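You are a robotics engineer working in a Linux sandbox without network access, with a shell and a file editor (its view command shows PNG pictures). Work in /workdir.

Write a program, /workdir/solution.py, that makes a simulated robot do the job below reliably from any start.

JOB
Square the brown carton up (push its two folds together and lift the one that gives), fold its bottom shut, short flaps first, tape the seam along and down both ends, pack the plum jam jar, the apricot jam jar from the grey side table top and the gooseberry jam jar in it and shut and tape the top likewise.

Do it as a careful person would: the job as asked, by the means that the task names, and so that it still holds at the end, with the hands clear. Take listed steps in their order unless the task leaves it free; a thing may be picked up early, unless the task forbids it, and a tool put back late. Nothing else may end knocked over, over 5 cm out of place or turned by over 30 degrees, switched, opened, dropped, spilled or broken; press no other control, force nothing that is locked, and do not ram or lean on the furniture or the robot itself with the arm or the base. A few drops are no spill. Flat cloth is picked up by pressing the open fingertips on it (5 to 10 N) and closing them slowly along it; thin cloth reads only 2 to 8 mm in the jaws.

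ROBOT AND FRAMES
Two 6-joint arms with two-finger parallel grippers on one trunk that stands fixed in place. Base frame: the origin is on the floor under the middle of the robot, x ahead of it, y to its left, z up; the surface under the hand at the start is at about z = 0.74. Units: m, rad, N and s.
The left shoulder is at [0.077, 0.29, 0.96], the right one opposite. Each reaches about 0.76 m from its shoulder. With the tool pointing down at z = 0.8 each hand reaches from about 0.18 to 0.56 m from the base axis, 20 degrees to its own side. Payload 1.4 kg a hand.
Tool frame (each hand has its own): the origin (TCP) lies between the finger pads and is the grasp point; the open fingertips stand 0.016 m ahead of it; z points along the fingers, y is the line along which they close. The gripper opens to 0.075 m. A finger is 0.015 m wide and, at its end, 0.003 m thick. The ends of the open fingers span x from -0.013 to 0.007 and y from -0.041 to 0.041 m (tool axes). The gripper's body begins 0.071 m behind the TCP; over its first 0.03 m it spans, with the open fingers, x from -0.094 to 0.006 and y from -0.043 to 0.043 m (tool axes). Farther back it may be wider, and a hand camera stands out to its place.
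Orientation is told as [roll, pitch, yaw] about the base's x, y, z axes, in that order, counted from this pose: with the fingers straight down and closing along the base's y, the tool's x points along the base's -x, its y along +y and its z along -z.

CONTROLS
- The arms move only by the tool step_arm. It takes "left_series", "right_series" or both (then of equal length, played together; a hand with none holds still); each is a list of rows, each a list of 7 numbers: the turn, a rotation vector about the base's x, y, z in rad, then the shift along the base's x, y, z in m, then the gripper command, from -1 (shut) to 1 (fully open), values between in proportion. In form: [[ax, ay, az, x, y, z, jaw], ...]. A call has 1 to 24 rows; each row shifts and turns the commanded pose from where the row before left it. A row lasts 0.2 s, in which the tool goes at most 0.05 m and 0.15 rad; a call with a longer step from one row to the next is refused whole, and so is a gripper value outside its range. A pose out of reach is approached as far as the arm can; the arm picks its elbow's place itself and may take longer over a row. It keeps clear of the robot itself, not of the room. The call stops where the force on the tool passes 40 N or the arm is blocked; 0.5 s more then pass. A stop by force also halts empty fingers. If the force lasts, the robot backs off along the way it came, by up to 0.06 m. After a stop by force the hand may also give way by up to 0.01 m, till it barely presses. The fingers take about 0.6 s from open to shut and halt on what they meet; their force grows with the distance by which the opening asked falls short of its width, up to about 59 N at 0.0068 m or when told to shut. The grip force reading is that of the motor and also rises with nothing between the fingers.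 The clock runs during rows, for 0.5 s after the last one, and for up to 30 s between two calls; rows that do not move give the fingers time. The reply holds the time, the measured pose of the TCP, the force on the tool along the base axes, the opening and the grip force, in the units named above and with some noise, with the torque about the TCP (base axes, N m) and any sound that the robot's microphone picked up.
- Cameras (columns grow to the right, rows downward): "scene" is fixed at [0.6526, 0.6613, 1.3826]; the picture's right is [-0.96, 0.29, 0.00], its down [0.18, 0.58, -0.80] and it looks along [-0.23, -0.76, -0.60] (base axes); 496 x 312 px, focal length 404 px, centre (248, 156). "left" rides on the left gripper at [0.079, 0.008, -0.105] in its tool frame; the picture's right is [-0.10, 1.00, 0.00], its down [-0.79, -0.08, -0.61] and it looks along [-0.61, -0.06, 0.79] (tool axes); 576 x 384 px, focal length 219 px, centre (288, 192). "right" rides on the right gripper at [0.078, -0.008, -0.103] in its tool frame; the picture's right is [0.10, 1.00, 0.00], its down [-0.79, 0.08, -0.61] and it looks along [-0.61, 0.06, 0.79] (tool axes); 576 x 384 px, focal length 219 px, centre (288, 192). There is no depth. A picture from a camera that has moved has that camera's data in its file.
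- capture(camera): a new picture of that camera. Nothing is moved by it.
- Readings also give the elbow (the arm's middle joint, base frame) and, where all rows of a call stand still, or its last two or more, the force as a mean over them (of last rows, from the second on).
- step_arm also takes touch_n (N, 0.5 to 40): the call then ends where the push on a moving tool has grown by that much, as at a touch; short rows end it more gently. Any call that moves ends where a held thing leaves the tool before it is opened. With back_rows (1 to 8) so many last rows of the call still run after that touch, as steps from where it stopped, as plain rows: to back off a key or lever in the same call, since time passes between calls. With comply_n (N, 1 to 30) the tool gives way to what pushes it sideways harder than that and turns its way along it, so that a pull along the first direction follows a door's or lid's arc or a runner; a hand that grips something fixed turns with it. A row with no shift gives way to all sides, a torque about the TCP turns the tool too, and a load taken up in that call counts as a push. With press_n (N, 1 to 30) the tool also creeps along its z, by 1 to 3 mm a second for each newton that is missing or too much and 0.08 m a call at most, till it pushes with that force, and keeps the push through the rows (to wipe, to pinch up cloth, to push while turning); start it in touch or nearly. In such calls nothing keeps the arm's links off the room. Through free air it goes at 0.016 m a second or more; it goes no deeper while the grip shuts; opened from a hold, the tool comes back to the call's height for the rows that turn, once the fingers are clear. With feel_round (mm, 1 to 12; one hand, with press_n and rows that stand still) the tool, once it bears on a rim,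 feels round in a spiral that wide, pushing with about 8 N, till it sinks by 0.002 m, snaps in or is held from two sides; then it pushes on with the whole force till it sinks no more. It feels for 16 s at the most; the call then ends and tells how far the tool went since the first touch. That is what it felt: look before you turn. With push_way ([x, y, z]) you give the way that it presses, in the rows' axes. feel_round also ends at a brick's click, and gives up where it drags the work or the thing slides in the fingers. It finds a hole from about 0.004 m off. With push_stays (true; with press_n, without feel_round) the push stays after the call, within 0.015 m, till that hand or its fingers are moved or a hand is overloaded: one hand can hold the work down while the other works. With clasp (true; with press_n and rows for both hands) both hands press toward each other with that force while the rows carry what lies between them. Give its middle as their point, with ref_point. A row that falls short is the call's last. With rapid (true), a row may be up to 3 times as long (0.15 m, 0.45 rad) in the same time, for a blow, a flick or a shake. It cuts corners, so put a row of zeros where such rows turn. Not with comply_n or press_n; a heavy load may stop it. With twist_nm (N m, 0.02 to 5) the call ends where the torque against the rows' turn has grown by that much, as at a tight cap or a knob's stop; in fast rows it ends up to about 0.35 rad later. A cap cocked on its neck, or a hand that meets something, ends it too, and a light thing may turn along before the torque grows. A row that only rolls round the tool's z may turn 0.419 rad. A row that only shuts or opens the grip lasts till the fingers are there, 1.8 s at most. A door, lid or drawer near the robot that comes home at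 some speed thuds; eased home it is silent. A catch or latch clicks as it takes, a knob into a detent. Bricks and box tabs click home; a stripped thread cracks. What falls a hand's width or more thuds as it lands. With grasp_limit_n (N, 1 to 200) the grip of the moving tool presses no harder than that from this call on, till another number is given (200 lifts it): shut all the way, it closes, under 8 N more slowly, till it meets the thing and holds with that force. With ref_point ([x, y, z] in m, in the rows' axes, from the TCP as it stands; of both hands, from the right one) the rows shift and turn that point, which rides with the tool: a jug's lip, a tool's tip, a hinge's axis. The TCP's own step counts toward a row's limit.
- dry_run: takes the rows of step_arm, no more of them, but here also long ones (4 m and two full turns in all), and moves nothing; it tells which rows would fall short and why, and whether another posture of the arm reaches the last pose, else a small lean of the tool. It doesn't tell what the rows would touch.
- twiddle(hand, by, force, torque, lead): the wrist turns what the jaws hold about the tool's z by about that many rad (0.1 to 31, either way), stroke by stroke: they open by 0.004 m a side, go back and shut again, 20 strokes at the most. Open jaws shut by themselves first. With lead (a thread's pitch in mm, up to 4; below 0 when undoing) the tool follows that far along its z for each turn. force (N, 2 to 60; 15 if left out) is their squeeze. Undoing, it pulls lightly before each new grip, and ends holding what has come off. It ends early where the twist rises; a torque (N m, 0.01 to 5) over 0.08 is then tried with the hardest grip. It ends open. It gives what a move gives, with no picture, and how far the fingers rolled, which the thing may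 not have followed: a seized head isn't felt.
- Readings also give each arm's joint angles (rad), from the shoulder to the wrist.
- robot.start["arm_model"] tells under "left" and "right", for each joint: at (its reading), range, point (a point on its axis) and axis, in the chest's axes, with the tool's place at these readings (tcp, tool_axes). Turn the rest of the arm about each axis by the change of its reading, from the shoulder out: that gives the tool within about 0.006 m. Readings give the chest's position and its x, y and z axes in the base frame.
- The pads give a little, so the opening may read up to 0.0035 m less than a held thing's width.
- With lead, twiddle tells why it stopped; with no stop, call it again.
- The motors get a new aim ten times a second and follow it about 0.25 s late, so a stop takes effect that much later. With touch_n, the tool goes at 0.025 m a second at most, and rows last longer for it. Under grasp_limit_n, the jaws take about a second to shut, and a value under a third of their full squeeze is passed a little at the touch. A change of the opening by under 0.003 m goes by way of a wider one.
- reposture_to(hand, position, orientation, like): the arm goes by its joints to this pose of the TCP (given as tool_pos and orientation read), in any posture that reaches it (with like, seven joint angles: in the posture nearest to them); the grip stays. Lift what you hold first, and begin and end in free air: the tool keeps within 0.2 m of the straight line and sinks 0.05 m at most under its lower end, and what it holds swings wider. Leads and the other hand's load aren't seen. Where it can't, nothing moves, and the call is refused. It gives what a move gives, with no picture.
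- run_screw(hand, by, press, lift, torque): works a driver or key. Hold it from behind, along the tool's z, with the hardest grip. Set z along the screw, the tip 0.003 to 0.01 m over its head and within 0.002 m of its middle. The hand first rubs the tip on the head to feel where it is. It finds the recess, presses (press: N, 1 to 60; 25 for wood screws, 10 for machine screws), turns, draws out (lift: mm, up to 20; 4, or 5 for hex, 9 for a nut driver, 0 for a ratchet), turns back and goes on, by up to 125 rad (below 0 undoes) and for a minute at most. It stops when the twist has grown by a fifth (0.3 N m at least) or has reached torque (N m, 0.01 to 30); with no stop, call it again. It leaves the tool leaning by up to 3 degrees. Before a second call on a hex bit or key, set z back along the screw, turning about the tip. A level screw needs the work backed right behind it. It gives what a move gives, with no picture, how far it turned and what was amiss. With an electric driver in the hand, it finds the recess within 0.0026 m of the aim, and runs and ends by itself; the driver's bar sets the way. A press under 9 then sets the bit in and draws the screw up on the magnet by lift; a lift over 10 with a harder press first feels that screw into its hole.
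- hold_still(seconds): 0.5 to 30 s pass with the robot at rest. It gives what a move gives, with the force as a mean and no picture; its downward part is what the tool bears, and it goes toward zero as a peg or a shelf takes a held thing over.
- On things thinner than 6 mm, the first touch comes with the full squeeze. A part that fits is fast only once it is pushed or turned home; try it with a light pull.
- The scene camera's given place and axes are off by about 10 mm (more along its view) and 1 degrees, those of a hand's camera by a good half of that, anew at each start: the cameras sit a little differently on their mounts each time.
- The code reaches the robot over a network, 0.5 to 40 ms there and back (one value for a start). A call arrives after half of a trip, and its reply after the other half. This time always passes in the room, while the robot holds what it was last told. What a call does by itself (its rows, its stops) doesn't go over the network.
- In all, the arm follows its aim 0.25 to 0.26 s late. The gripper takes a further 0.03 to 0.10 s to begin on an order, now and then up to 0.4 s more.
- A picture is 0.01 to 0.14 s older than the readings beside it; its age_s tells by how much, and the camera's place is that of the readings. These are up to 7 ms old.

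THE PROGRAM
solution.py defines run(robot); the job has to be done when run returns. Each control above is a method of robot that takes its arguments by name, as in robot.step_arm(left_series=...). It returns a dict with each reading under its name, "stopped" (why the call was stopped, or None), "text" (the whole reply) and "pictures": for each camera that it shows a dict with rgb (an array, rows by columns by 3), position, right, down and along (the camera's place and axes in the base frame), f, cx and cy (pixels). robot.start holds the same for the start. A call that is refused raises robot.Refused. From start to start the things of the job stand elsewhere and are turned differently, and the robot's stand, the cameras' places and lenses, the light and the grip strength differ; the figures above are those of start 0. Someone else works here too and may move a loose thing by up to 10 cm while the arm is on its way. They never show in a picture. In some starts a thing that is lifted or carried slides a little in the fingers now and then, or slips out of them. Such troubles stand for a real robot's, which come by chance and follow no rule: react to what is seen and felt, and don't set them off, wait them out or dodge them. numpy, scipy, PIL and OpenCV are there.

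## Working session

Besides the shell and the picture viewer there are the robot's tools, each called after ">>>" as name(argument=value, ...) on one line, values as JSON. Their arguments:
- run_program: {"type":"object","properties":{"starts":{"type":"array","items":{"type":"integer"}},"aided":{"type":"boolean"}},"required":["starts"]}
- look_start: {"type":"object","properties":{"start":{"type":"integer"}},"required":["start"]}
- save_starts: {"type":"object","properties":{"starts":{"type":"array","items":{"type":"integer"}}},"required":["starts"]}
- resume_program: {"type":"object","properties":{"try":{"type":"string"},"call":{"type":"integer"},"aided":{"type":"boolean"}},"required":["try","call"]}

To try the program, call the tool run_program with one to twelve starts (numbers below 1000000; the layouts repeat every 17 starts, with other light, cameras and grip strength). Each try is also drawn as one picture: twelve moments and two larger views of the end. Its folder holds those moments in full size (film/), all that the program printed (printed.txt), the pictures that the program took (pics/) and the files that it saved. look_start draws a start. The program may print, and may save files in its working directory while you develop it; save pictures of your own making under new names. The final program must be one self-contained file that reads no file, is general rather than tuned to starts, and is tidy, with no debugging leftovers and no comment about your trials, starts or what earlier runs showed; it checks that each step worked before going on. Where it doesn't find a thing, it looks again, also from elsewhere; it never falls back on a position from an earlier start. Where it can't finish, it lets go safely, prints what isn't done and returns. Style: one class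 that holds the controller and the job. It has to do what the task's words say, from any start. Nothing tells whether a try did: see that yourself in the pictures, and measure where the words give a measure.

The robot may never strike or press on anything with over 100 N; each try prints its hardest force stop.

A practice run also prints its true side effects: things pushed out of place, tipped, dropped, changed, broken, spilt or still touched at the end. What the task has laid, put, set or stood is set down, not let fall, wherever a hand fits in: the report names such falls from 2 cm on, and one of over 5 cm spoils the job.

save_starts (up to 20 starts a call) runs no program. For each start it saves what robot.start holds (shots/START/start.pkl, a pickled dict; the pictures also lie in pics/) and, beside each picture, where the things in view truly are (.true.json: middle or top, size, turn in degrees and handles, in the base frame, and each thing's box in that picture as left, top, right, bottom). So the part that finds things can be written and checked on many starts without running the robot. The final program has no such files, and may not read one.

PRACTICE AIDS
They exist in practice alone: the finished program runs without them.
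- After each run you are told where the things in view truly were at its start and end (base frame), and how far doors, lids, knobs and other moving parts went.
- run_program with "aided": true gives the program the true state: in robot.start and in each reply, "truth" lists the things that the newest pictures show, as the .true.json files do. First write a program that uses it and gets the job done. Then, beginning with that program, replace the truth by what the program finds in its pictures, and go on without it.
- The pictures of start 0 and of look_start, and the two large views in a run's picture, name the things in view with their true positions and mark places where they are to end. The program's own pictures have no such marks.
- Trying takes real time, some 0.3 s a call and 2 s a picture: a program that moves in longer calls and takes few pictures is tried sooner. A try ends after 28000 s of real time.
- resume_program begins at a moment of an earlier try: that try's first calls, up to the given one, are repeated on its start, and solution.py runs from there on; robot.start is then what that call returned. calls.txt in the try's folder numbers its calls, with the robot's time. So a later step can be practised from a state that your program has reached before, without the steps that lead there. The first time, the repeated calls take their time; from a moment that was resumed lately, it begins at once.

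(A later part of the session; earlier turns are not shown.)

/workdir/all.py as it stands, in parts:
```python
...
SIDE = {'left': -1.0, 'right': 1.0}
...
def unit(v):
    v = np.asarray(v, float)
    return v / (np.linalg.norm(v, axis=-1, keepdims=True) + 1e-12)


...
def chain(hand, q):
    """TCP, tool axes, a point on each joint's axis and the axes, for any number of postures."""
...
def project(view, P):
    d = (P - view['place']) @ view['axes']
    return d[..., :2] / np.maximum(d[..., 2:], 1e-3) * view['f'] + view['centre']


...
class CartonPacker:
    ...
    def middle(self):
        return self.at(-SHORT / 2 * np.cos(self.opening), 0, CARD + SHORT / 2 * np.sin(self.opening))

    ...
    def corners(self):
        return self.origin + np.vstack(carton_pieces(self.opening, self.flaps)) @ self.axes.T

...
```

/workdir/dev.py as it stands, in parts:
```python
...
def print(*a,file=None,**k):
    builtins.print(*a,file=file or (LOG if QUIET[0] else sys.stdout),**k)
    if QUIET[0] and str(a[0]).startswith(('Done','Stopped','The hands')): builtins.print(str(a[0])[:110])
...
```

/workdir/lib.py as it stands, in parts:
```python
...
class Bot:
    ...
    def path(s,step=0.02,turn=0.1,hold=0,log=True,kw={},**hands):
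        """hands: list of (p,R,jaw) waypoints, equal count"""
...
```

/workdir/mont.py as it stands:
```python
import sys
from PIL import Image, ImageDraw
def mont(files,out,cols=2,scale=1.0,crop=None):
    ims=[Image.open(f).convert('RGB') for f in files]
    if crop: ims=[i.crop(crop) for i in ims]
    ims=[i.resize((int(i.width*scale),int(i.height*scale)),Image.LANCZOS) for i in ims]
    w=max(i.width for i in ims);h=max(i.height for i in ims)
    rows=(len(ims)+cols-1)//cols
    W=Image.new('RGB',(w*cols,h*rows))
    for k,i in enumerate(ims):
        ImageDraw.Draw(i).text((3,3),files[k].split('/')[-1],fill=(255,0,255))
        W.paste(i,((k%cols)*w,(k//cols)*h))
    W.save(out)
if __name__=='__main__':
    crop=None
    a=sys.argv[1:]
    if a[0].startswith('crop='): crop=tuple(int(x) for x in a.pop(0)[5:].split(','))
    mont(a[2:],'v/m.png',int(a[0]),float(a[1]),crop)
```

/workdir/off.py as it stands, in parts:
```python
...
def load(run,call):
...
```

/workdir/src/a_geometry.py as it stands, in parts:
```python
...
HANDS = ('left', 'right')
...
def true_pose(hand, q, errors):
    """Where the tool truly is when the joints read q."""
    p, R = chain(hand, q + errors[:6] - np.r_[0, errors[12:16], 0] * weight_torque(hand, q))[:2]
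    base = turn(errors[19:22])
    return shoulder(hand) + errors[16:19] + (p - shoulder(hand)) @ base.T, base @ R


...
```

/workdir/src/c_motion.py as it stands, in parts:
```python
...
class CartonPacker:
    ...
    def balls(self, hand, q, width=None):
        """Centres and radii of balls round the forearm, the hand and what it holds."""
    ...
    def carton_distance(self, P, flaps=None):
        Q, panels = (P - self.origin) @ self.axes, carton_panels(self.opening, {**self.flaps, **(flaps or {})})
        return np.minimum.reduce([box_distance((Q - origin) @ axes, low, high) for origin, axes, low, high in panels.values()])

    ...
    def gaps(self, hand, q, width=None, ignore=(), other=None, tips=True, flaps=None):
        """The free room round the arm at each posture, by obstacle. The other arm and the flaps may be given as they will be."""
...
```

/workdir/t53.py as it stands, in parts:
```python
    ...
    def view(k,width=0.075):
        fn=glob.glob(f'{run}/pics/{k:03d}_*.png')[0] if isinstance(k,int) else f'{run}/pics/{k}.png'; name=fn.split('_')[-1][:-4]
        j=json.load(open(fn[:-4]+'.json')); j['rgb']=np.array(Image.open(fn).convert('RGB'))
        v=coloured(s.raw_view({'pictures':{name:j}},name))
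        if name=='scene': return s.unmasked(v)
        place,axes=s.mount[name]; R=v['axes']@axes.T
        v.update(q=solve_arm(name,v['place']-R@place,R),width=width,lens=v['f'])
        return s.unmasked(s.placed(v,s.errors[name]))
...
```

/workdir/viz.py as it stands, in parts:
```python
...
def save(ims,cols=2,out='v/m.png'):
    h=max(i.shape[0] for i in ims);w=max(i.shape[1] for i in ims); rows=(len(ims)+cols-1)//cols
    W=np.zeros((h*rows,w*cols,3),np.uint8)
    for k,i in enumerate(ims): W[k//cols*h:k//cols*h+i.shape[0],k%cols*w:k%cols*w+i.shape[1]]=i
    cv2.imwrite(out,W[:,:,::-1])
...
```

```bash
cd /workdir && sed -n '/def confirm(/,/def find_things/p' src/ca_sight.py; sed -n '/    def travel/,/    def choose/p' src/c_motion.py | cut -c1-220; cat runs/089_start64/printed.txt | cut -c1-200 | head
```

```text
    def confirm(self, what, hand, colour, pieces, strays):
        """Make sure, just before the touch, that a thing has not been moved."""
        view = self.look(hand)
        values = evidence(view, colour)[outline(view, pieces) > 0]; print('     confirm',what,hand,len(values),'%.2f'%(np.sum(values<-0.5)/(np.sum(np.abs(values)>0.5)+200)))
        if np.sum(values < -0.5) > strays * (np.sum(np.abs(values) > 0.5) + 200):
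            raise Slipped(f'{what} is not where it was')

    def confirm_carton(self, hand):
        self.confirm('the carton', hand, 'card', self.corners().reshape(-1, 8, 3), 0.2)

    def confirm_gun(self, hand):
        self.confirm('the tape gun', hand, 'red', [self.gun[0] + part @ self.gun[1].T for part in RED_PARTS], 0.4)

    def find_things(self):
    def travel(self, hand, p, R, jaw=None, ignore=()):
        """Bring a hand to a pose through free air. The other hand makes way if it is idle."""
        jaw, goal = self.jaw[hand] if jaw is None else jaw, self.posture(hand, p, R)
        self.idle.discard(hand)
        if OTHER[hand] in self.idle and self.gaps(hand, goal, 0.075)['arm'] < 0.025:
            self.park(OTHER[hand])
        if jaw < self.jaw[hand] - 0.6:
            self.stay(2, jaws={hand: jaw})
        width = self.width(hand) if self.held[hand] else max(self.width(hand), (jaw + 1) * 0.0375)
        stops = self.route(hand, goal, width, ignore)
        if stops is None and OTHER[hand] in self.idle:
            self.park(OTHER[hand])
            stops = self.route(hand, goal, width, ignore)
        if stops is None:
            raise Unfinished(f'the {hand} arm finds no free way')
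        track, pace = [], 0.07 if self.held[hand] else 0.1
        for a, b in zip([self.aim[hand]] + stops, stops):
            track += list(np.linspace(a, b, int(np.abs(b - a).max() / pace) + 2)[1:])
        if len(track) > 2:
            track[-1:] = [0.35 * track[-2] + 0.65 * track[-1], 0.1 * track[-2] + 0.9 * track[-1], track[-1]]
        self.play({hand: track}, {hand: jaw})

    def best(self, hand, p, R, cost, width=0.0, enough=0.02, **options):
        """Of candidates (rows), each a series of poses (columns), the one with most reach and room at least cost:
        its score and its number, which is None if there is none."""
        q = self.posture(hand, p, np.broadcast_to(R, p.shape + (3,)))
        margin = joint_margin(q).min(1)
        score = 2 * np.minimum(margin, 0.3) - cost
        order = [i for i in np.argsort(-score) if margin[i] > 0.03]
        best = (-np.inf, None)
        for first in range(0, len(order), 100):
            batch = np.array(order[first:first + 100])
            if score[batch[0]] + 1 < best[0]:
                break
            room = self.room(hand, q[batch], width=width, **options).min(1)
            total = np.where(room > -0.003, score[batch] + np.where(room > 0, np.minimum(room / enough, 1), 500 * room - 1), -np.inf)
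            best = max(best, (total.max(), batch[total.argmax()]), key=lambda b: b[0])
        return best

    def choose(self, what, *candidates, **options):
fold_long ok
found:69 gun:88 placed:140 opened:193 squared:193 standing:215 short:247 
!290 a move was cut short: stopped in row 13 (right hand): the arm was bloc @travel<look_at<seek<refind_gun<ready_gun
 overfolded:302 cpu 36
Traceback (most recent call last):
  File "solution.py", line 20, in run
```

```bash
cd /workdir && for r in 090_start64 089_start64 090_start25; do echo "=== $r"; awk '/^pinch/{n++} n>=2' runs/$r/log.txt | sed -n '1,/^CK overfolded/p' | cut -c1-230; done; sed -n '/    def look_at/,/    def [a-z_]*(self.*hand, count/p' src/c_motion.py | head -60 | cut -c1-220; sed -n '/    def gaps/,/    def travel/p' src/c_motion.py | cut -c1-220
```

```text
=== 090_start64
pinch 5.551115123125783e-17 -1 0.1
     fit 0.950
[287]      carton True moved (1,1,0) y (0.00,0.00,-1.00) open 87.5 lb:90 rb:90
     truth 12 res 1.1 moved (-2,-4,1) (0.1,0.0,0.3) open 87.2 lb:92 rb:93
[290]      gun True (0.98,0.91) err(3,-1,0) 0.8 tilt 0
drag gun right (0.000,0.030,0.000) -0.00 score 1.60
     confirm the tape gun right 8559 0.01
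[298] |r tip(159.4,63.7,535.5) e(-1.0,-0.3,-0.8) r0 F(0.2,4.4,0.0) w49.6
[299] |r tip(158.6,63.7,534.5) e(-1.8,-0.3,-1.8) r1 F(-0.8,4.7,-0.9) w26.9
[300] |r tip(138.5,63.2,514.1) e(0.5,-0.8,-2.1) r1 F(-1.0,4.9,-0.9) w26.9
[305]      gun True (0.98,0.89) err(4,-1,0) 2.2 tilt 0
CK overfolded call 306 t 572 cpu 39
=== 089_start64
pinch 5.551115123125783e-17 -1 0.1
     fit 0.963
[289]      carton True moved (-5,6,0) y (0.00,0.00,-1.00) open 87.7 lb:90 rb:89
     truth 12 res 1.3 moved (-2,-2,1) (0.0,0.0,1.4) open 87.2 lb:92 rb:94
   [290] STOP stopped in row 13 (right hand): the arm was blocked (forearm on something outside); the commanded pose is now the measured one
      gaps left {} (0.44,0.37,1.16,1.35,0.86,-1.52)
      gaps right {} (0.42,0.16,2.11,1.33,2.21,-0.26)
Trying again: a move was cut short: stopped in row 13 (right hand): the arm was blocked (forearm on something outside); the commanded pose is now the measured one.
!290 a move was cut short: stopped in row 13 (right hand): the arm was bloc @travel<look_at<seek<refind_gun<ready_gun
     lb:92 rb:94 | F (1,-1,3) 130.0 90 
[298]      gun True (0.98,0.92) err(3,-2,0) 1.2 tilt 0
[301]      gun True (0.98,0.88) err(6,0,0) 1.0 tilt 0
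CK overfolded call 302 t 551 cpu 35
=== 090_start25
pinch 5.551115123125783e-17 -1 0.1
     fit 0.960
[300]      carton True moved (-1,0,0) y (0.00,0.00,-1.00) open 87.4 lb:90 rb:89
     truth 12 res 1.2 moved (-1,-2,1) (0.0,-0.1,0.2) open 87.2 lb:90 rb:90
   [301] STOP stopped in row 12 (right hand): the arm was blocked; the commanded pose is now the measured one
      gaps left {} (0.57,-0.25,2.07,0.38,1.30,-1.12)
      gaps right {'carton': 31} (0.48,0.23,2.05,1.25,2.35,-0.41)
Trying again: a move was cut short: stopped in row 12 (right hand): the arm was blocked; the commanded pose is now the measured one.
!301 a move was cut short: stopped in row 12 (right hand): the arm was bloc @travel<look_at<seek<refind_gun<ready_gun
     lb:90 lw:87 rb:90 | F (0,-1,2) 134.0 90 
[309]      gun True (0.98,0.90) err(0,3,0) 0.5 tilt 0
[312]      gun True (0.98,0.90) err(1,2,0) -0.3 tilt 0
CK overfolded call 313 t 576 cpu 34
    def look_at(self, hand, points, earlier=(), facing=None):
        """A view of some points from a handy place that shows most of them, and not as the earlier views do."""
        target = points.mean(0)
        size = np.linalg.norm(points - target, axis=1).max()
        p, R, q = self.viewpoints(hand, target, (0.19 + 0.5 * size, 0.27 + size), count=6000)
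        if not len(q):
            return self.look(hand)
        place = p + R @ self.mount[hand][0]
        view = {**self.lens[hand], 'place': place[:, None], 'axes': R @ self.mount[hand][1], 'width': self.width(hand)}
        lines = place[:, None] + np.linspace(0.1, 0.9, 7)[:, None, None, None] * (points - place[:, None])
        seen = in_sight(view, project(view, points)) & (self.robot_distance(lines, OTHER[hand]) > 0).all(0)
        score = seen.mean(1) - 0.08 * np.linalg.norm(q - self.aim[hand], axis=1)
        for other in earlier:
            score -= np.maximum(unit(place - target) @ unit(other['place'] - target) - 0.6, 0)
        if facing is not None:
            score += 3 * np.minimum(unit(place - target) @ facing, 0.5)
        self.travel(hand, p[score.argmax()], R[score.argmax()])
        self.idle.add(hand)
        return self.look(hand)

    def drag(self, what, point, by, angle, force, width, pinch=False):
        """Slide a thing under two fingertips. If they pinch a knob on it, they can also turn it."""
        R = leaning(*grid(np.arange(-np.pi, np.pi, 0.15), (0.0, 0.25, 0.5), [0.0]))
        share = vec(0, 0, 0.5, 1, 1)[:, None]
        turns = turn(share * angle * UP) @ R[:, None]
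        p = point + share * by + vec(0.035, 0, 0, 0, 0.035)[:, None] * UP - turns @ TIP
        plans = {h: self.best(h, p, turns, (10 if pinch else 3) * (1 + R[:, 2, 2]), width, tips=False, ignore=[what, 'arm']) for h in HANDS}
        hand = max(plans, key=lambda h: plans[h][0])
        if plans[hand][1] is None:
            raise Unfinished(f'the {what} is out of reach')
        path = list(zip(p[plans[hand][1]], turns[plans[hand][1]])); print('drag',what,hand,f(by,3),'%.2f'%angle,'score %.2f'%plans[hand][0])
        self.park(OTHER[hand])
        self.travel(hand, *path[0], jaw=jaw_for(width))
        (self.confirm_gun if pinch else self.confirm_carton)(hand)
        self.go(**{hand: path[1:2]}, step=0.006)
        self.stay(2, pushes={hand: -force * UP}); self.show(hand)
        self.stay(6 if pinch else 2, jaws={hand: -1.0} if pinch else None, pushes={hand: force * (0.4 * unit(by) - UP)}); self.show(hand)
        self.go(**{hand: path[2:4]}, step=0.006, swing=0.04, rest=1); self.show(hand)
        self.stay(4 if pinch else 2, jaws={hand: jaw_for(width)}, pushes={hand: np.zeros(3)})
        self.go(**{hand: path[4:]}, step=0.012)
    def gaps(self, hand, q, width=None, ignore=(), other=None, tips=True, flaps=None):
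        """The free room round the arm at each posture, by obstacle. The other arm and the flaps may be given as they will be."""
        P, radii = self.balls(hand, q, width)
        if not tips:
            P, radii = P[..., 2:, :], radii[2:]
        room = {'table': P[..., 2] - TABLE, 'trunk': trunk_distance(P)}
        room.update({name: distance(P) for name, distance in self.obstacles.items() if name not in ignore})
        if self.origin is not None and 'carton' not in ignore:
            room['carton'] = self.carton_distance(P, flaps)
        if 'arm' not in ignore:
            centres, sizes = self.balls(OTHER[hand], self.aim[OTHER[hand]] if other is None else other)
            square = np.sum(P * P, -1)[..., None] - 2 * P @ np.swapaxes(centres, -1, -2) + np.sum(centres ** 2, -1)[..., None, :]
            sizes = sizes + 0.025 * (sizes > 0.039)
            room['arm'] = (np.sqrt(np.maximum(square, 0)) - sizes).min(-1) - 0.008 - 0.025 * (radii > 0.039)
        return {name: (distance - radii).min(-1) for name, distance in room.items()}

    def room(self, hand, q, **options):
        return np.minimum.reduce(list(self.gaps(hand, q, **options).values()))

    def route(self, hand, goal, width, ignore=()):
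        """Postures that lead to the goal through free air, or None. Two trees of ways grow till they meet."""
        start = self.aim[hand]
        ends = self.gaps(hand, np.array([start, goal]), width, ignore)

        def advance(a, b, wanted):
            q = np.linspace(a, b, int(np.abs(b - a).max() / 0.04) + 2)
            near = [np.abs(q - end).max(1) * 2 * wanted - 0.002 for end in (start, goal)]
            free = np.all([gap >= np.minimum(wanted * BERTH.get(name, 1), np.minimum(ends[name][0] + near[0], ends[name][1] + near[1]))
                           for name, gap in self.gaps(hand, q, width, ignore).items()], 0)
            return b if free.all() else q[max(free.argmin() - 2, 0)]

        def grow(tree, target, wanted):
            way = min(tree, key=lambda way: np.abs(way[-1] - target).max())
            reached = advance(way[-1], target, wanted)
            if np.abs(reached - way[-1]).max() > 0.05:
                tree.append(way + [reached])
            return way + [reached]

        def shorten(way, wanted):
            way = way[:1] + [q for a, b in zip(way, way[1:]) for q in np.linspace(a, b, int(np.abs(b - a).max() / 0.2) + 2)[1:]]
            stops = [0]
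            while stops[-1] < len(way) - 1:
                stops.append(next(k for k in range(len(way) - 1, stops[-1], -1)
                                  if k == stops[-1] + 1 or advance(way[stops[-1]], way[k], wanted) is way[k]))
            return [way[k] for k in stops]

        trees, target = [[[start]], [[goal]]], start
        for attempt in range(3000):
            side, wanted, spread = attempt % 2, 0.025 if attempt < 200 else 0.012 if attempt < 1000 else 0.006, self.random.uniform(0.1, 0.7)
            if attempt:
                base = trees[side][self.random.integers(len(trees[side]))][-1]
                target = base + self.random.uniform(0, 0.5) * ((goal, start)[side] - base)
                p = true_pose(hand, target, self.errors[hand])[0] + spread * (self.random.normal(size=3) * 0.12 + 0.2 * UP)
                target = self.posture(hand, p, true_pose(hand, target + 0.4 * spread * self.random.normal(size=6), self.errors[hand])[1])
                if joint_margin(target) < 0.03 or p[2] > 1.1:
                    continue
            out = grow(trees[side], target, wanted)
            back = grow(trees[1 - side], out[-1], wanted)
            if back[-1] is out[-1]:
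                way = (out + back[-2::-1])[::1 - 2 * side]
                for _ in range(4 if attempt else 0):
                    way = shorten(way, wanted)[::-1]
                return way[1:]
        return None

    def travel(self, hand, p, R, jaw=None, ignore=()):
```

```bash
cd /workdir && sed -n '/    def balls/,/    def gaps/p' src/c_motion.py | cut -c1-200; grep -n "def arm_balls" -A28 src/a_geometry.py | cut -c1-200;  cat > t60.py <<'E'
from off import *
import pickle
for run,ck,v,q,ql in (('089_start64',302,289,(0.42,0.16,2.11,1.33,2.21,-0.26),(0.44,0.37,1.16,1.35,0.86,-1.52)),('090_start25',313,300,(0.48,0.23,2.05,1.25,2.35,-0.41),(0.57,-0.25,2.07,0.38,1.30,-1.12))):
    s=load(run,ck); q=np.array(q)
    q0=pickle.load(open('runs/%s/view_%04d.pkl'%(run,v),'rb')); q0=q0['q'] if isinstance(q0,dict) else q0[0]['q']
    print(run,'from',np.round(q0,2),'middle',s.middle(),'gun',s.gun[0],'leaflet',s.leaflet[0],s.leaflet[1][:,1])
    for t in (0,0.3,0.6,0.8,0.9,1,1.1,1.2):
        qq=q0+(q-q0)*t
        g=s.gaps('right',qq,0.075,other=np.array(ql)); print(t,np.round(true_pose('right',qq,s.errors['right'])[0],3),{k:int(v*1000) for k,v in g.items() if v<0.09})
    P,r=s.balls('right',q); print(np.round(np.c_[P,r,s.carton_distance(P)-r],3))
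E
python t60.py; ls runs/089_start64/film runs/090_start25/film; sed -n 286,294p runs/089_start64/calls.txt
```

```text
    def balls(self, hand, q, width=None):
        """Centres and radii of balls round the forearm, the hand and what it holds."""
        width = self.width(hand) if width is None else width
        p, R = true_pose(hand, q, self.errors[hand])
        points = chain(hand, q + self.errors[hand][:6])[2]
        shape = hand_balls(hand, width)
        shape = np.vstack([[(-0.003, s * (width / 2 + 0.002), 0.007, 0.009) for s in (-1, 1)], shape])
        if self.held[hand]:
            shape = np.vstack([shape, self.held[hand]['balls']])
        elbow, knuckle, wrist = (points[..., i, None, :] for i in (2, 3, 4))
        arm = [elbow + np.linspace(0, 1, 6)[:, None] * (knuckle - elbow), (knuckle + wrist) / 2]
        centres = np.concatenate([p[..., None, :] + shape[:, :3] @ np.swapaxes(R, -1, -2)] + arm, -2)
        return centres, np.r_[shape[:, 3], [0.04] * 6, 0.045]

    def carton_distance(self, P, flaps=None):
        Q, panels = (P - self.origin) @ self.axes, carton_panels(self.opening, {**self.flaps, **(flaps or {})})
        return np.minimum.reduce([box_distance((Q - origin) @ axes, low, high) for origin, axes, low, high in panels.values()])

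    def robot_distance(self, P, hand):
        """Distance from the trunk and from one arm."""
        centres, sizes = self.balls(hand, self.aim[hand])
        square = np.sum(P * P, -1)[..., None] - 2 * P @ centres.T + np.sum(centres ** 2, -1)
        return np.minimum(trunk_distance(P) + 0.01, (np.sqrt(np.maximum(square, 0)) - sizes).min(-1) - 0.01)

    def trunk_room(self, hand, q, width):
        """The room between the hand and the trunk, truly or as the robot reckons it from its readings, whichever is less."""
        shape = hand_balls(hand, width)
        return np.minimum(*((trunk_distance(p[..., None, :] + shape[:, :3] @ np.swapaxes(R, -1, -2)) - shape[:, 3]).min(-1)
                            for p, R in (chain(hand, q)[:2], true_pose(hand, q, self.errors[hand]))))

    def gaps(self, hand, q, width=None, ignore=(), other=None, tips=True, flaps=None):
runs/089_start64/film:
00_0s.png
01_56s.png
02_100s.png
03_174s.png
04_274s.png
05_465s.png
06_569s.png
07_575s.png
08_578s.png
09_582s.png
10_586s.png
11_594s.png

runs/090_start25/film:
00_0s.png
01_112s.png
02_300s.png
03_595s.png
04_635s.png
05_688s.png
06_703s.png
07_707s.png
08_710s.png
09_714s.png
10_717s.png
11_726s.png
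286 529.7 s capture
287 532.5 s step_arm
288 533.2 s step_arm
289 533.2 s capture
290 536.8 s step_arm
291 536.8 s capture
292 538.0 s step_arm
293 539.5 s step_arm
294 540.8 s step_armTraceback (most recent call last):
  File "/workdir/t60.py", line 5, in <module>
    q0=pickle.load(open('runs/%s/view_%04d.pkl'%(run,v),'rb')); q0=q0['q'] if isinstance(q0,dict) else q0[0]['q']
                                                                   ~~^^^^^
KeyError: 'q'
```

```bash
cd /workdir && python - <<'E'
import pickle,glob
d=pickle.load(open('runs/089_start64/view_0289.pkl','rb')); print(d.keys())
print(sorted(glob.glob('runs/089_start64/view_02[89]*')), sorted(glob.glob('runs/090_start25/view_0[23][09]*')))
E
grep -n "view_" dev.py | cut -c1-250; ls runs/089_start64/pics | tail -24 | tr '\n' ' '
```

```text
dict_keys(['view', 'T', 'seen', 'gauge', 'stack', 'state', 'held'])
['runs/089_start64/view_0286.pkl', 'runs/089_start64/view_0289.pkl', 'runs/089_start64/view_0291.pkl', 'runs/089_start64/view_0298.pkl'] ['runs/090_start25/view_0205.pkl', 'runs/090_start25/view_0208.pkl', 'runs/090_start25/view_0297.pkl', 'runs/090_start25/view_0300.pkl', 'runs/090_start25/view_0302.pkl', 'runs/090_start25/view_0309.pkl']
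112:             state={k:getattr(s,k,None) for k in ('origin','axes','opening','flaps','gun','jars','errors','mount','aim','leaflet','jaw','square')},held={h:x and x['name'] for h,x in s.held.items()}),open('view_%04d.pkl'%s.robot.n,'wb'))
376_scene.json 376_scene.png 378_scene.json 378_scene.png 380_scene.json 380_scene.png 382_scene.json 382_scene.png 384_scene.json 384_scene.png 387_scene.json 387_scene.png 389_scene.json 389_scene.png 391_scene.json 391_scene.png 393_scene.json 393_scene.png 395_scene.json 395_scene.png 398_left.json 398_left.png 401_scene.json 401_scene.png 
```

```bash
cd /workdir && sed -i "s/q0=q0\['q'\] if isinstance(q0,dict) else q0\[0\]\['q'\]/q0=q0['state']['aim']['right']/" t60.py && python t60.py; python mont.py 3 1 runs/089_start64/pics/289_right.png runs/089_start64/pics/291_scene.png runs/090_start25/pics/302_scene.png runs/090_start64/pics/290_right.png runs/090_start64/pics/29[3-7]_*.png runs/090_start64/pics/305_right.png; ls runs/090_start64/pics | grep -E "^(28|29|30)" | grep png
```

```text
089_start64 from [ 0.69 -0.24  1.66  1.29  1.89 -0.45] middle [ 0.4535 -0.1694  0.858 ] gun [ 0.2047 -0.6152  0.769 ] leaflet [ 0.5269 -0.488   0.74  ] [ 0.7161 -0.698   0.    ]
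0 [ 0.292 -0.191  1.094] {}
0.3 [ 0.296 -0.229  1.036] {}
0.6 [ 0.285 -0.272  0.989] {'carton': 48}
0.8 [ 0.27  -0.301  0.966] {'trunk': 89, 'carton': 41}
0.9 [ 0.26  -0.316  0.956] {'trunk': 75, 'carton': 43}
1 [ 0.25  -0.33   0.949] {'trunk': 62, 'carton': 50}
1.1 [ 0.239 -0.343  0.942] {'trunk': 50, 'carton': 49}
1.2 [ 0.228 -0.355  0.937] {'trunk': 40, 'carton': 40}
[[ 0.281 -0.353  0.959  0.009  0.167]
 [ 0.222 -0.313  0.925  0.009  0.187]
 [ 0.284 -0.337  0.98   0.005  0.16 ]
 [ 0.295 -0.328  0.971  0.005  0.145]
 [ 0.287 -0.324  0.995  0.007  0.148]
 [ 0.292 -0.311  1.01   0.01   0.135]
 [ 0.31  -0.304  0.985  0.009  0.115]
 [ 0.328 -0.28   0.983  0.009  0.086]
 [ 0.344 -0.263  0.974  0.009  0.063]
 [ 0.296 -0.293  1.029  0.013  0.125]
 [ 0.322 -0.273  1.008  0.013  0.087]
 [ 0.348 -0.253  0.986  0.013  0.05 ]
 [ 0.221 -0.293  0.944  0.005  0.181]
 [ 0.232 -0.285  0.935  0.005  0.166]
 [ 0.221 -0.278  0.957  0.007  0.169]
 [ 0.221 -0.262  0.97   0.01   0.156]
 [ 0.241 -0.256  0.945  0.009  0.138]
 [ 0.258 -0.232  0.943  0.009  0.109]
 [ 0.275 -0.216  0.935  0.009  0.086]
 [ 0.222 -0.242  0.987  0.013  0.14 ]
 [ 0.248 -0.222  0.966  0.013  0.107]
 [ 0.274 -0.202  0.944  0.013  0.074]
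 [ 0.259 -0.268  1.008  0.014  0.13 ]
 [ 0.311 -0.228  0.965  0.014  0.061]
 [ 0.286 -0.235  1.     0.032  0.069]
 [ 0.288 -0.214  1.022  0.032  0.064]
 [ 0.29  -0.193  1.044  0.032  0.065]
 [ 0.292 -0.173  1.065  0.032  0.073]
 [ 0.293 -0.157  1.082  0.032  0.083]
 [ 0.21  -0.302  1.07   0.02   0.201]
 [ 0.228 -0.27   1.06   0.01   0.176]
 [ 0.252 -0.249  1.044  0.01   0.14 ]
 [ 0.119 -0.273  1.22   0.04   0.313]
 [ 0.16  -0.254  1.197  0.04   0.265]
 [ 0.2   -0.235  1.174  0.04   0.218]
 [ 0.241 -0.216  1.151  0.04   0.173]
 [ 0.282 -0.197  1.128  0.04   0.131]
 [ 0.322 -0.178  1.105  0.04   0.094]
 [ 0.307 -0.185  1.072  0.045  0.064]]
090_start25 from [ 0.89 -0.1   1.56  1.3   1.85  0.08] middle [ 0.4359 -0.1252  0.858 ] gun [ 0.1979 -0.5735  0.769 ] leaflet [ 0.5106 -0.4318  0.74  ] [ 0.7097 -0.7045  0.    ]
0 [ 0.264 -0.12   1.072] {'trunk': 85, 'arm': 80}
0.3 [ 0.293 -0.179  1.022] {'carton': 62}
0.6 [ 0.303 -0.244  0.985] {'carton': 25}
0.8 [ 0.3   -0.287  0.967] {'carton': 26}
0.9 [ 0.296 -0.308  0.96 ] {'carton': 24}
1 [ 0.291 -0.327  0.955] {'carton': 32}
1.1 [ 0.285 -0.346  0.95 ] {'trunk': 86, 'carton': 40}
1.2 [ 0.278 -0.363  0.946] {'trunk': 79, 'carton': 35}
[[ 0.327 -0.342  0.964  0.009  0.146]
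 [ 0.258 -0.32   0.933  0.009  0.181]
 [ 0.328 -0.323  0.984  0.005  0.138]
 [ 0.336 -0.313  0.973  0.005  0.125]
 [ 0.329 -0.308  0.997  0.007  0.126]
 [ 0.331 -0.293  1.01   0.01   0.114]
 [ 0.345 -0.284  0.983  0.009  0.094]
 [ 0.356 -0.258  0.977  0.009  0.068]
 [ 0.368 -0.239  0.965  0.009  0.046]
 [ 0.332 -0.273  1.027  0.013  0.103]
 [ 0.351 -0.25   1.001  0.013  0.066]
 [ 0.37  -0.227  0.976  0.013  0.033]
 [ 0.253 -0.299  0.95   0.005  0.175]
 [ 0.261 -0.289  0.939  0.005  0.162]
 [ 0.251 -0.283  0.962  0.007  0.164]
 [ 0.248 -0.266  0.972  0.01   0.151]
 [ 0.264 -0.258  0.946  0.009  0.135]
 [ 0.275 -0.231  0.94   0.009  0.108]
 [ 0.286 -0.213  0.929  0.009  0.087]
 [ 0.246 -0.245  0.988  0.013  0.136]
 [ 0.265 -0.222  0.962  0.013  0.106]
 [ 0.283 -0.199  0.937  0.013  0.076]
 [ 0.289 -0.259  1.007  0.014  0.117]
 [ 0.327 -0.213  0.957  0.014  0.053]
 [ 0.307 -0.222  0.994  0.032  0.058]
 [ 0.306 -0.199  1.014  0.032  0.051]
 [ 0.304 -0.175  1.034  0.032  0.05 ]
 [ 0.303 -0.153  1.053  0.032  0.057]
 [ 0.302 -0.136  1.068  0.032  0.066]
 [ 0.255 -0.297  1.077  0.02   0.184]
 [ 0.263 -0.263  1.062  0.01   0.161]
 [ 0.28  -0.238  1.042  0.01   0.126]
 [ 0.135 -0.263  1.216  0.04   0.301]
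 [ 0.174 -0.243  1.192  0.04   0.254]
 [ 0.214 -0.223  1.168  0.04   0.208]
 [ 0.254 -0.203  1.144  0.04   0.163]
 [ 0.293 -0.183  1.12   0.04   0.121]
 [ 0.333 -0.164  1.096  0.04   0.083]
 [ 0.319 -0.171  1.063  0.045  0.052]]
280_right.png
302_left.png
305_right.pngTraceback (most recent call last):
  File "/workdir/mont.py", line 18, in <module>
    mont(a[2:],'v/m.png',int(a[0]),float(a[1]),crop)
    ~~~~^^^^^^^^^^^^^^^^^^^^^^^^^^^^^^^^^^^^^^^^^^^^
  File "/workdir/mont.py", line 4, in mont
    ims=[Image.open(f).convert('RGB') for f in files]
         ~~~~~~~~~~^^^
    fp = builtins.open(filename, "rb")
FileNotFoundError: [Errno 2] No such file or directory: 'runs/089_start64/pics/289_right.png'
```

```bash
cd /workdir && ls runs/089_start64/pics | grep png | grep -E "^(28|29|30)" | tr '\n' ' '; ls runs/090_start25/pics | grep png | grep -E "^(29|30|31)" | tr '\n' ' '; python - <<'E'
import pickle
from PIL import Image
import numpy as np
ims=[]
for r,v in (('089_start64',291),('090_start25',302),('090_start64',287),('090_start64',290)):
    try:
        d=pickle.load(open('runs/%s/view_%04d.pkl'%(r,v),'rb')); print(r,v,d['view']['name'],np.round(d['state']['aim']['right'],2),np.round(d['state']['aim']['left'],2))
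        Image.fromarray(np.asarray(d['view']['rgb'])).save('v/q_%s_%d.png'%(r,v))
    except Exception as e: print(r,v,e)
E
ls runs/090_start64/view_0{28,29,30}*; python mont.py 2 1.6 v/q_089_start64_291.png v/q_090_start25_302.png
```

```text
281_right.png 302_left.png 305_right.png 294_left.png 297_right.png 318_left.png 089_start64 291 scene [ 0.42  0.16  2.11  1.33  2.21 -0.26] [ 0.44  0.36  1.17  1.34  0.86 -1.52]
090_start25 302 scene [ 0.48  0.23  2.05  1.25  2.35 -0.41] [ 0.56 -0.25  2.07  0.39  1.3  -1.13]
090_start64 287 right [ 0.6   0.15  1.32  1.37  1.76 -0.07] [ 0.68 -0.1   1.78  0.62  1.3  -0.62]
090_start64 290 right [ 0.29  0.29  2.27  1.15  2.47 -0.61] [ 0.68 -0.1   1.78  0.62  1.3  -0.62]
runs/090_start64/view_0284.pkl
runs/090_start64/view_0287.pkl
runs/090_start64/view_0290.pkl
runs/090_start64/view_0296.pkl
runs/090_start64/view_0305.pkl
runs/090_start64/view_0307.pkl
```

View /workdir/v/m.png

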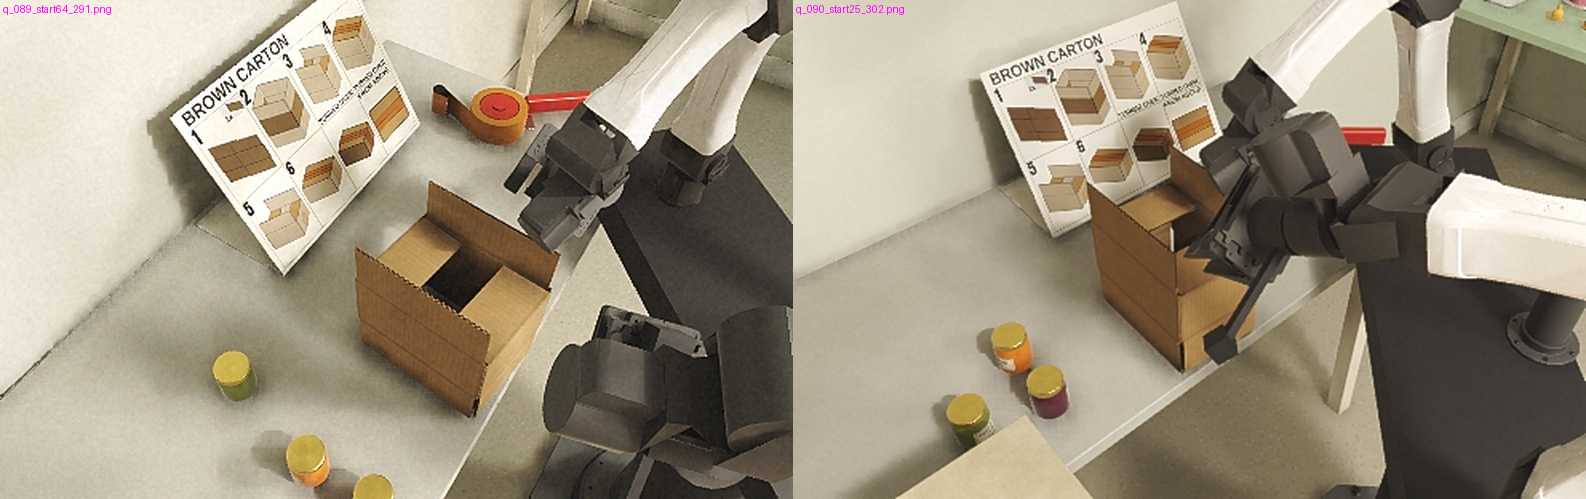

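```bash
cd /workdir && cat > t61.py <<'E'
from off import *
import pickle
from PIL import Image, ImageDraw
for run,ck,v in (('089_start64',302,291),('090_start25',313,302)):
    s=load(run,ck); d=pickle.load(open('runs/%s/view_%04d.pkl'%(run,v),'rb')); view=d['view']
    K=4; im=Image.fromarray(np.asarray(view['rgb'])); im=im.resize((im.width*K,im.height*K),Image.BICUBIC).point(lambda x:255*(x/255)**0.6); D=ImageDraw.Draw(im)
    for h in HANDS:
        P,r=s.balls(h,d['state']['aim'][h],0.075); px=project(view,P)*K; dep=(P-view['place'])@view['axes'][:,2]
        for (x,y),rr in zip(px,r*view['f']/dep*K): D.ellipse([x-rr,y-rr,x+rr,y+rr],outline=(0,255,0))
    for x,y in project(view,s.corners())*K: D.ellipse([x-2,y-2,x+2,y+2],fill=(255,0,0))
    im.crop((1000,100,1984,1240)).save('v/o_%s.png'%run)
E
python t61.py; python mont.py 2 0.9 v/o_089_start64.png v/o_090_start25.png; grep -n "def hand_balls" -A16 src/a_geometry.py; grep -n "def chain" -A22 src/a_geometry.py
```

```text
197:def hand_balls(hand, width):
198-    """Balls (x, y, z, radius in tool axes) that fill the hand, all but its fingertips."""
199-    balls = []
200-    for s in (-1, 1):
201-        for x, z, r in ((-0.001, -0.02, 0.005), (-0.018, -0.02, 0.005), (-0.002, -0.04, 0.007), (-0.004, -0.06, 0.01),
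202-                        (-0.033, -0.048, 0.009), (-0.058, -0.064, 0.009), (-0.082, -0.07, 0.009)):
203-            balls.append((x, s * (width / 2 + r), z, r))
204-        for x in (-0.005, -0.044, -0.083):
205-            balls.append((x, s * max(0.034, width / 2 + 0.012), -0.086, 0.013))
206-    balls += [(x, 0, -0.086, 0.014) for x in (-0.005, -0.083)]
207-    balls += [(-0.044, 0, z, 0.032) for z in (-0.105, -0.135, -0.166, -0.195, -0.218)]
208-    balls += [(0.079, -0.008 * SIDE[hand], -0.104, 0.02), (0.045, 0, -0.12, 0.01), (0.01, 0, -0.125, 0.01)]
209-    return np.array(balls)
210-
211-
212-def box_distance(P, low, high):
213-    d = np.maximum(low - P, P - high)
109:def chain(hand, q):
110-    """TCP, tool axes, a point on each joint's axis and the axes, for any number of postures."""
111-    side = SIDE[hand]
112-    a = [q[..., i, None] for i in range(6)]
113-    out = np.cos(side * a[0]) * X + np.sin(side * a[0]) * Y
114-    across = np.cos(side * a[0]) * Y - np.sin(side * a[0]) * X
115-    fore, pitch = a[1] + a[2] - BEND, a[1] + a[2] + a[3] - np.pi / 2
116-    ahead = np.cos(pitch) * out - np.sin(pitch) * UP
117-    under = -np.sin(pitch) * out - np.cos(pitch) * UP
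118-    root = shoulder(hand) + 0.02 * out
119-    elbow = root + UPPER * (np.sin(a[1]) * out + np.cos(a[1]) * UP)
120-    knuckle = elbow + FORE * (np.sin(fore) * out + np.cos(fore) * UP)
121-    wrist = knuckle + KNUCKLE * ahead
122-    z = np.sin(a[4]) * ahead + side * np.cos(a[4]) * across
123-    beside = np.sin(a[4]) * across - side * np.cos(a[4]) * ahead
124-    c, s = np.cos(side * a[5]), np.sin(side * a[5])
125-    R = np.stack([c * under + s * beside, c * beside - s * under, z], -1)
126-    points = np.stack([root - 0.02 * out, root, elbow, knuckle, wrist, wrist], -2)
127-    axes = np.stack([side * UP + 0 * out, across, across, across, side * under, side * z], -2)
128-    return wrist + R @ WRIST_TO_TCP, R, points, axes
129-
130-
131-def solve_arm(hand, p, R):
```

View /workdir/v/m.png

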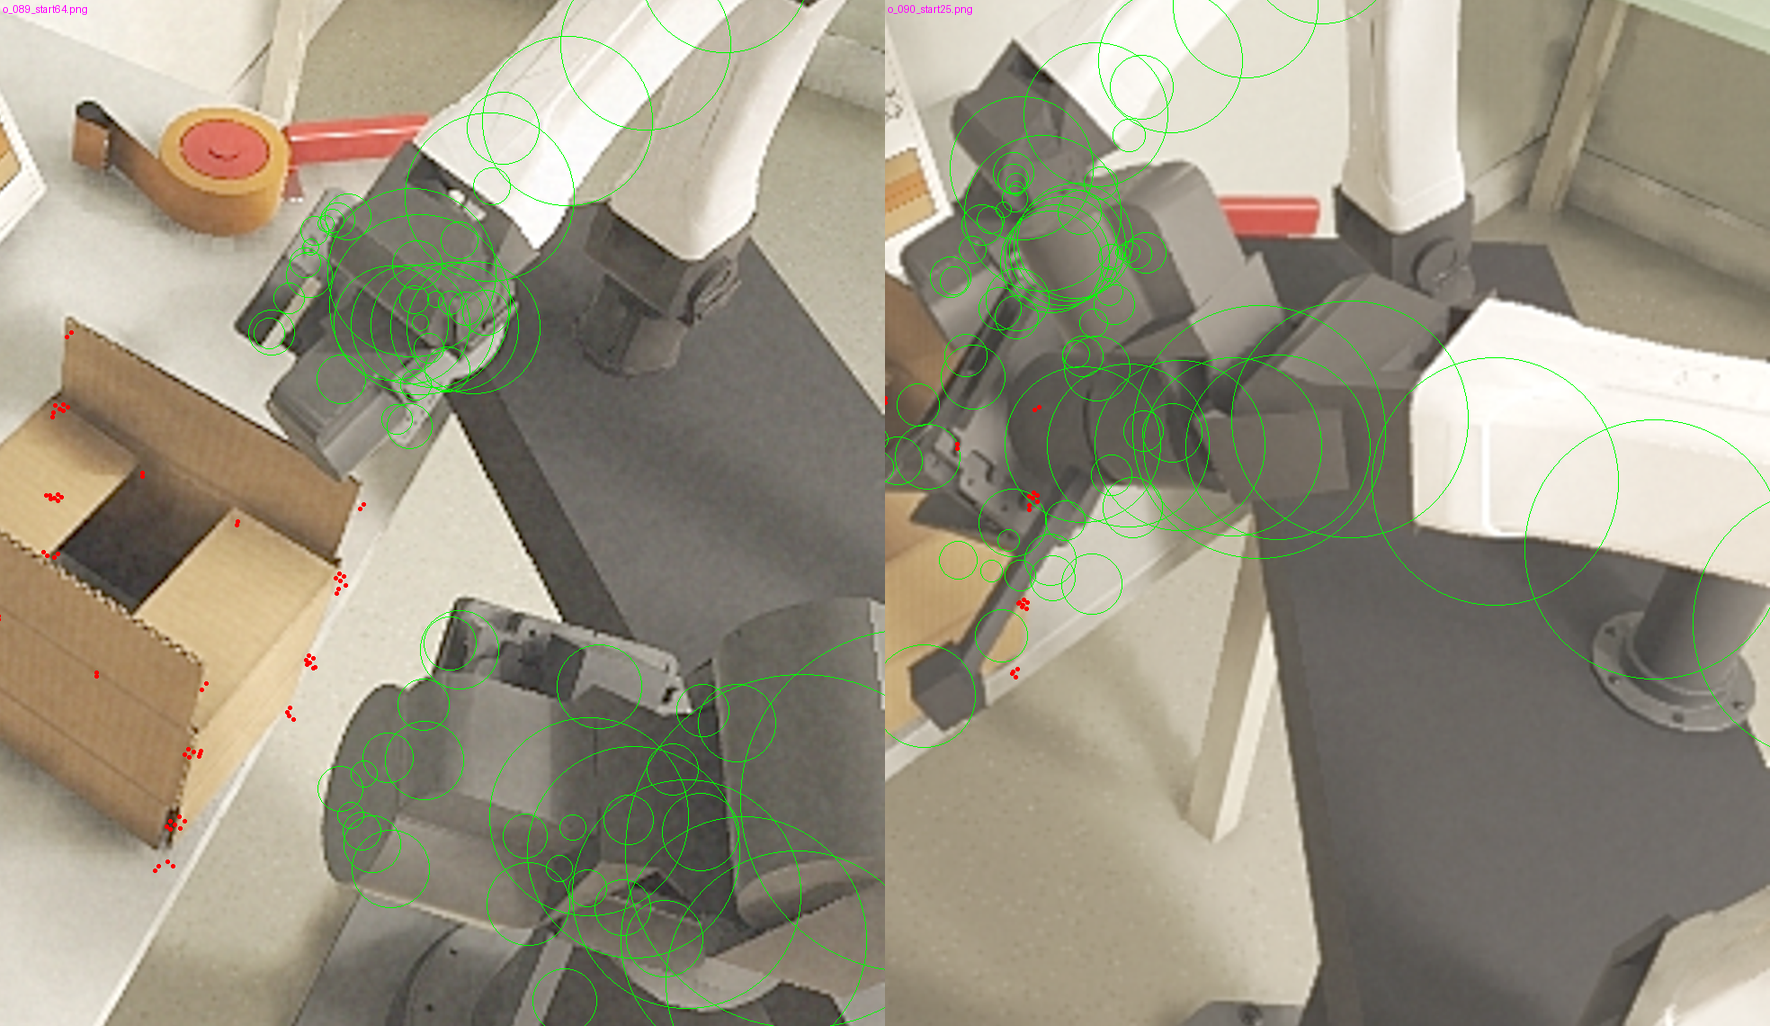

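```bash
cd /workdir && cat > t62.py <<'E'
from off import *
import pickle
from PIL import Image, ImageDraw
V=[]
for p in sorted(glob.glob('runs/0[89]*_*/view_*.pkl')):
    if os.path.getsize(p)<1: continue
    V.append(p)
import random; random.seed(int(sys.argv[1])); random.shuffle(V); out=[]
for p in V:
    d=pickle.load(open(p,'rb')); view=d['view']; st=d['state']
    if view['name']!='scene' or not st.get('errors'): continue
    for h in HANDS:
        q=st['aim'][h]; _,R,pts,ax=chain(h,q+st['errors'][h][:6]); under=SIDE[h]*ax[4]; w=pts[4]; ahead=unit(w-pts[3])
        c=project(view,w[None])[0]
        if not (60<c[0]<440 and 50<c[1]<270) or abs(under@unit(w-view['place']))>0.35: continue
        K=4; im=Image.fromarray(np.asarray(view['rgb'])); im=im.resize((im.width*K,im.height*K),Image.BICUBIC).point(lambda x:255*(x/255)**0.55); D=ImageDraw.Draw(im)
        for dd,rr,col in ((0,0.032,(0,255,0)),(0.045,0.04,(255,0,0)),(0.07,0.04,(0,0,255))):
            P=(w-dd*under)[None]; x,y=project(view,P)[0]*K; r=rr*view['f']/((P-view['place'])@view['axes'][:,2])[0]*K; D.ellipse([x-r,y-r,x+r,y+r],outline=col)
        x,y=c*K; f_='v/w%d.png'%len(out); im.crop((x-280,y-280,x+280,y+280)).save(f_); out.append(f_); print(p,h,np.round(q,2))
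    if len(out)>=6: break
os.system('python mont.py 3 1 '+' '.join(out[:6]))
E
python t62.py 1
```

```text
runs/090_start22/view_0320.pkl right [ 0.04  0.15  2.23  1.39  2.29 -0.6 ]
runs/090_start24/view_0359.pkl left [ 0.86  0.23  1.87  0.2   1.61 -0.01]
runs/090_start23/view_0355.pkl right [0.31 0.16 1.53 1.32 1.37 1.19]
runs/081_start22/view_0982.pkl left [ 0.85  0.65  1.43  0.56  1.54 -0.  ]
runs/090_start26/view_0276.pkl left [ 0.71  0.43  1.36  0.61  1.55 -0.01]
runs/090_start30/view_0289.pkl right [ 0.02  0.26  2.16  1.18  2.35 -0.39]
```

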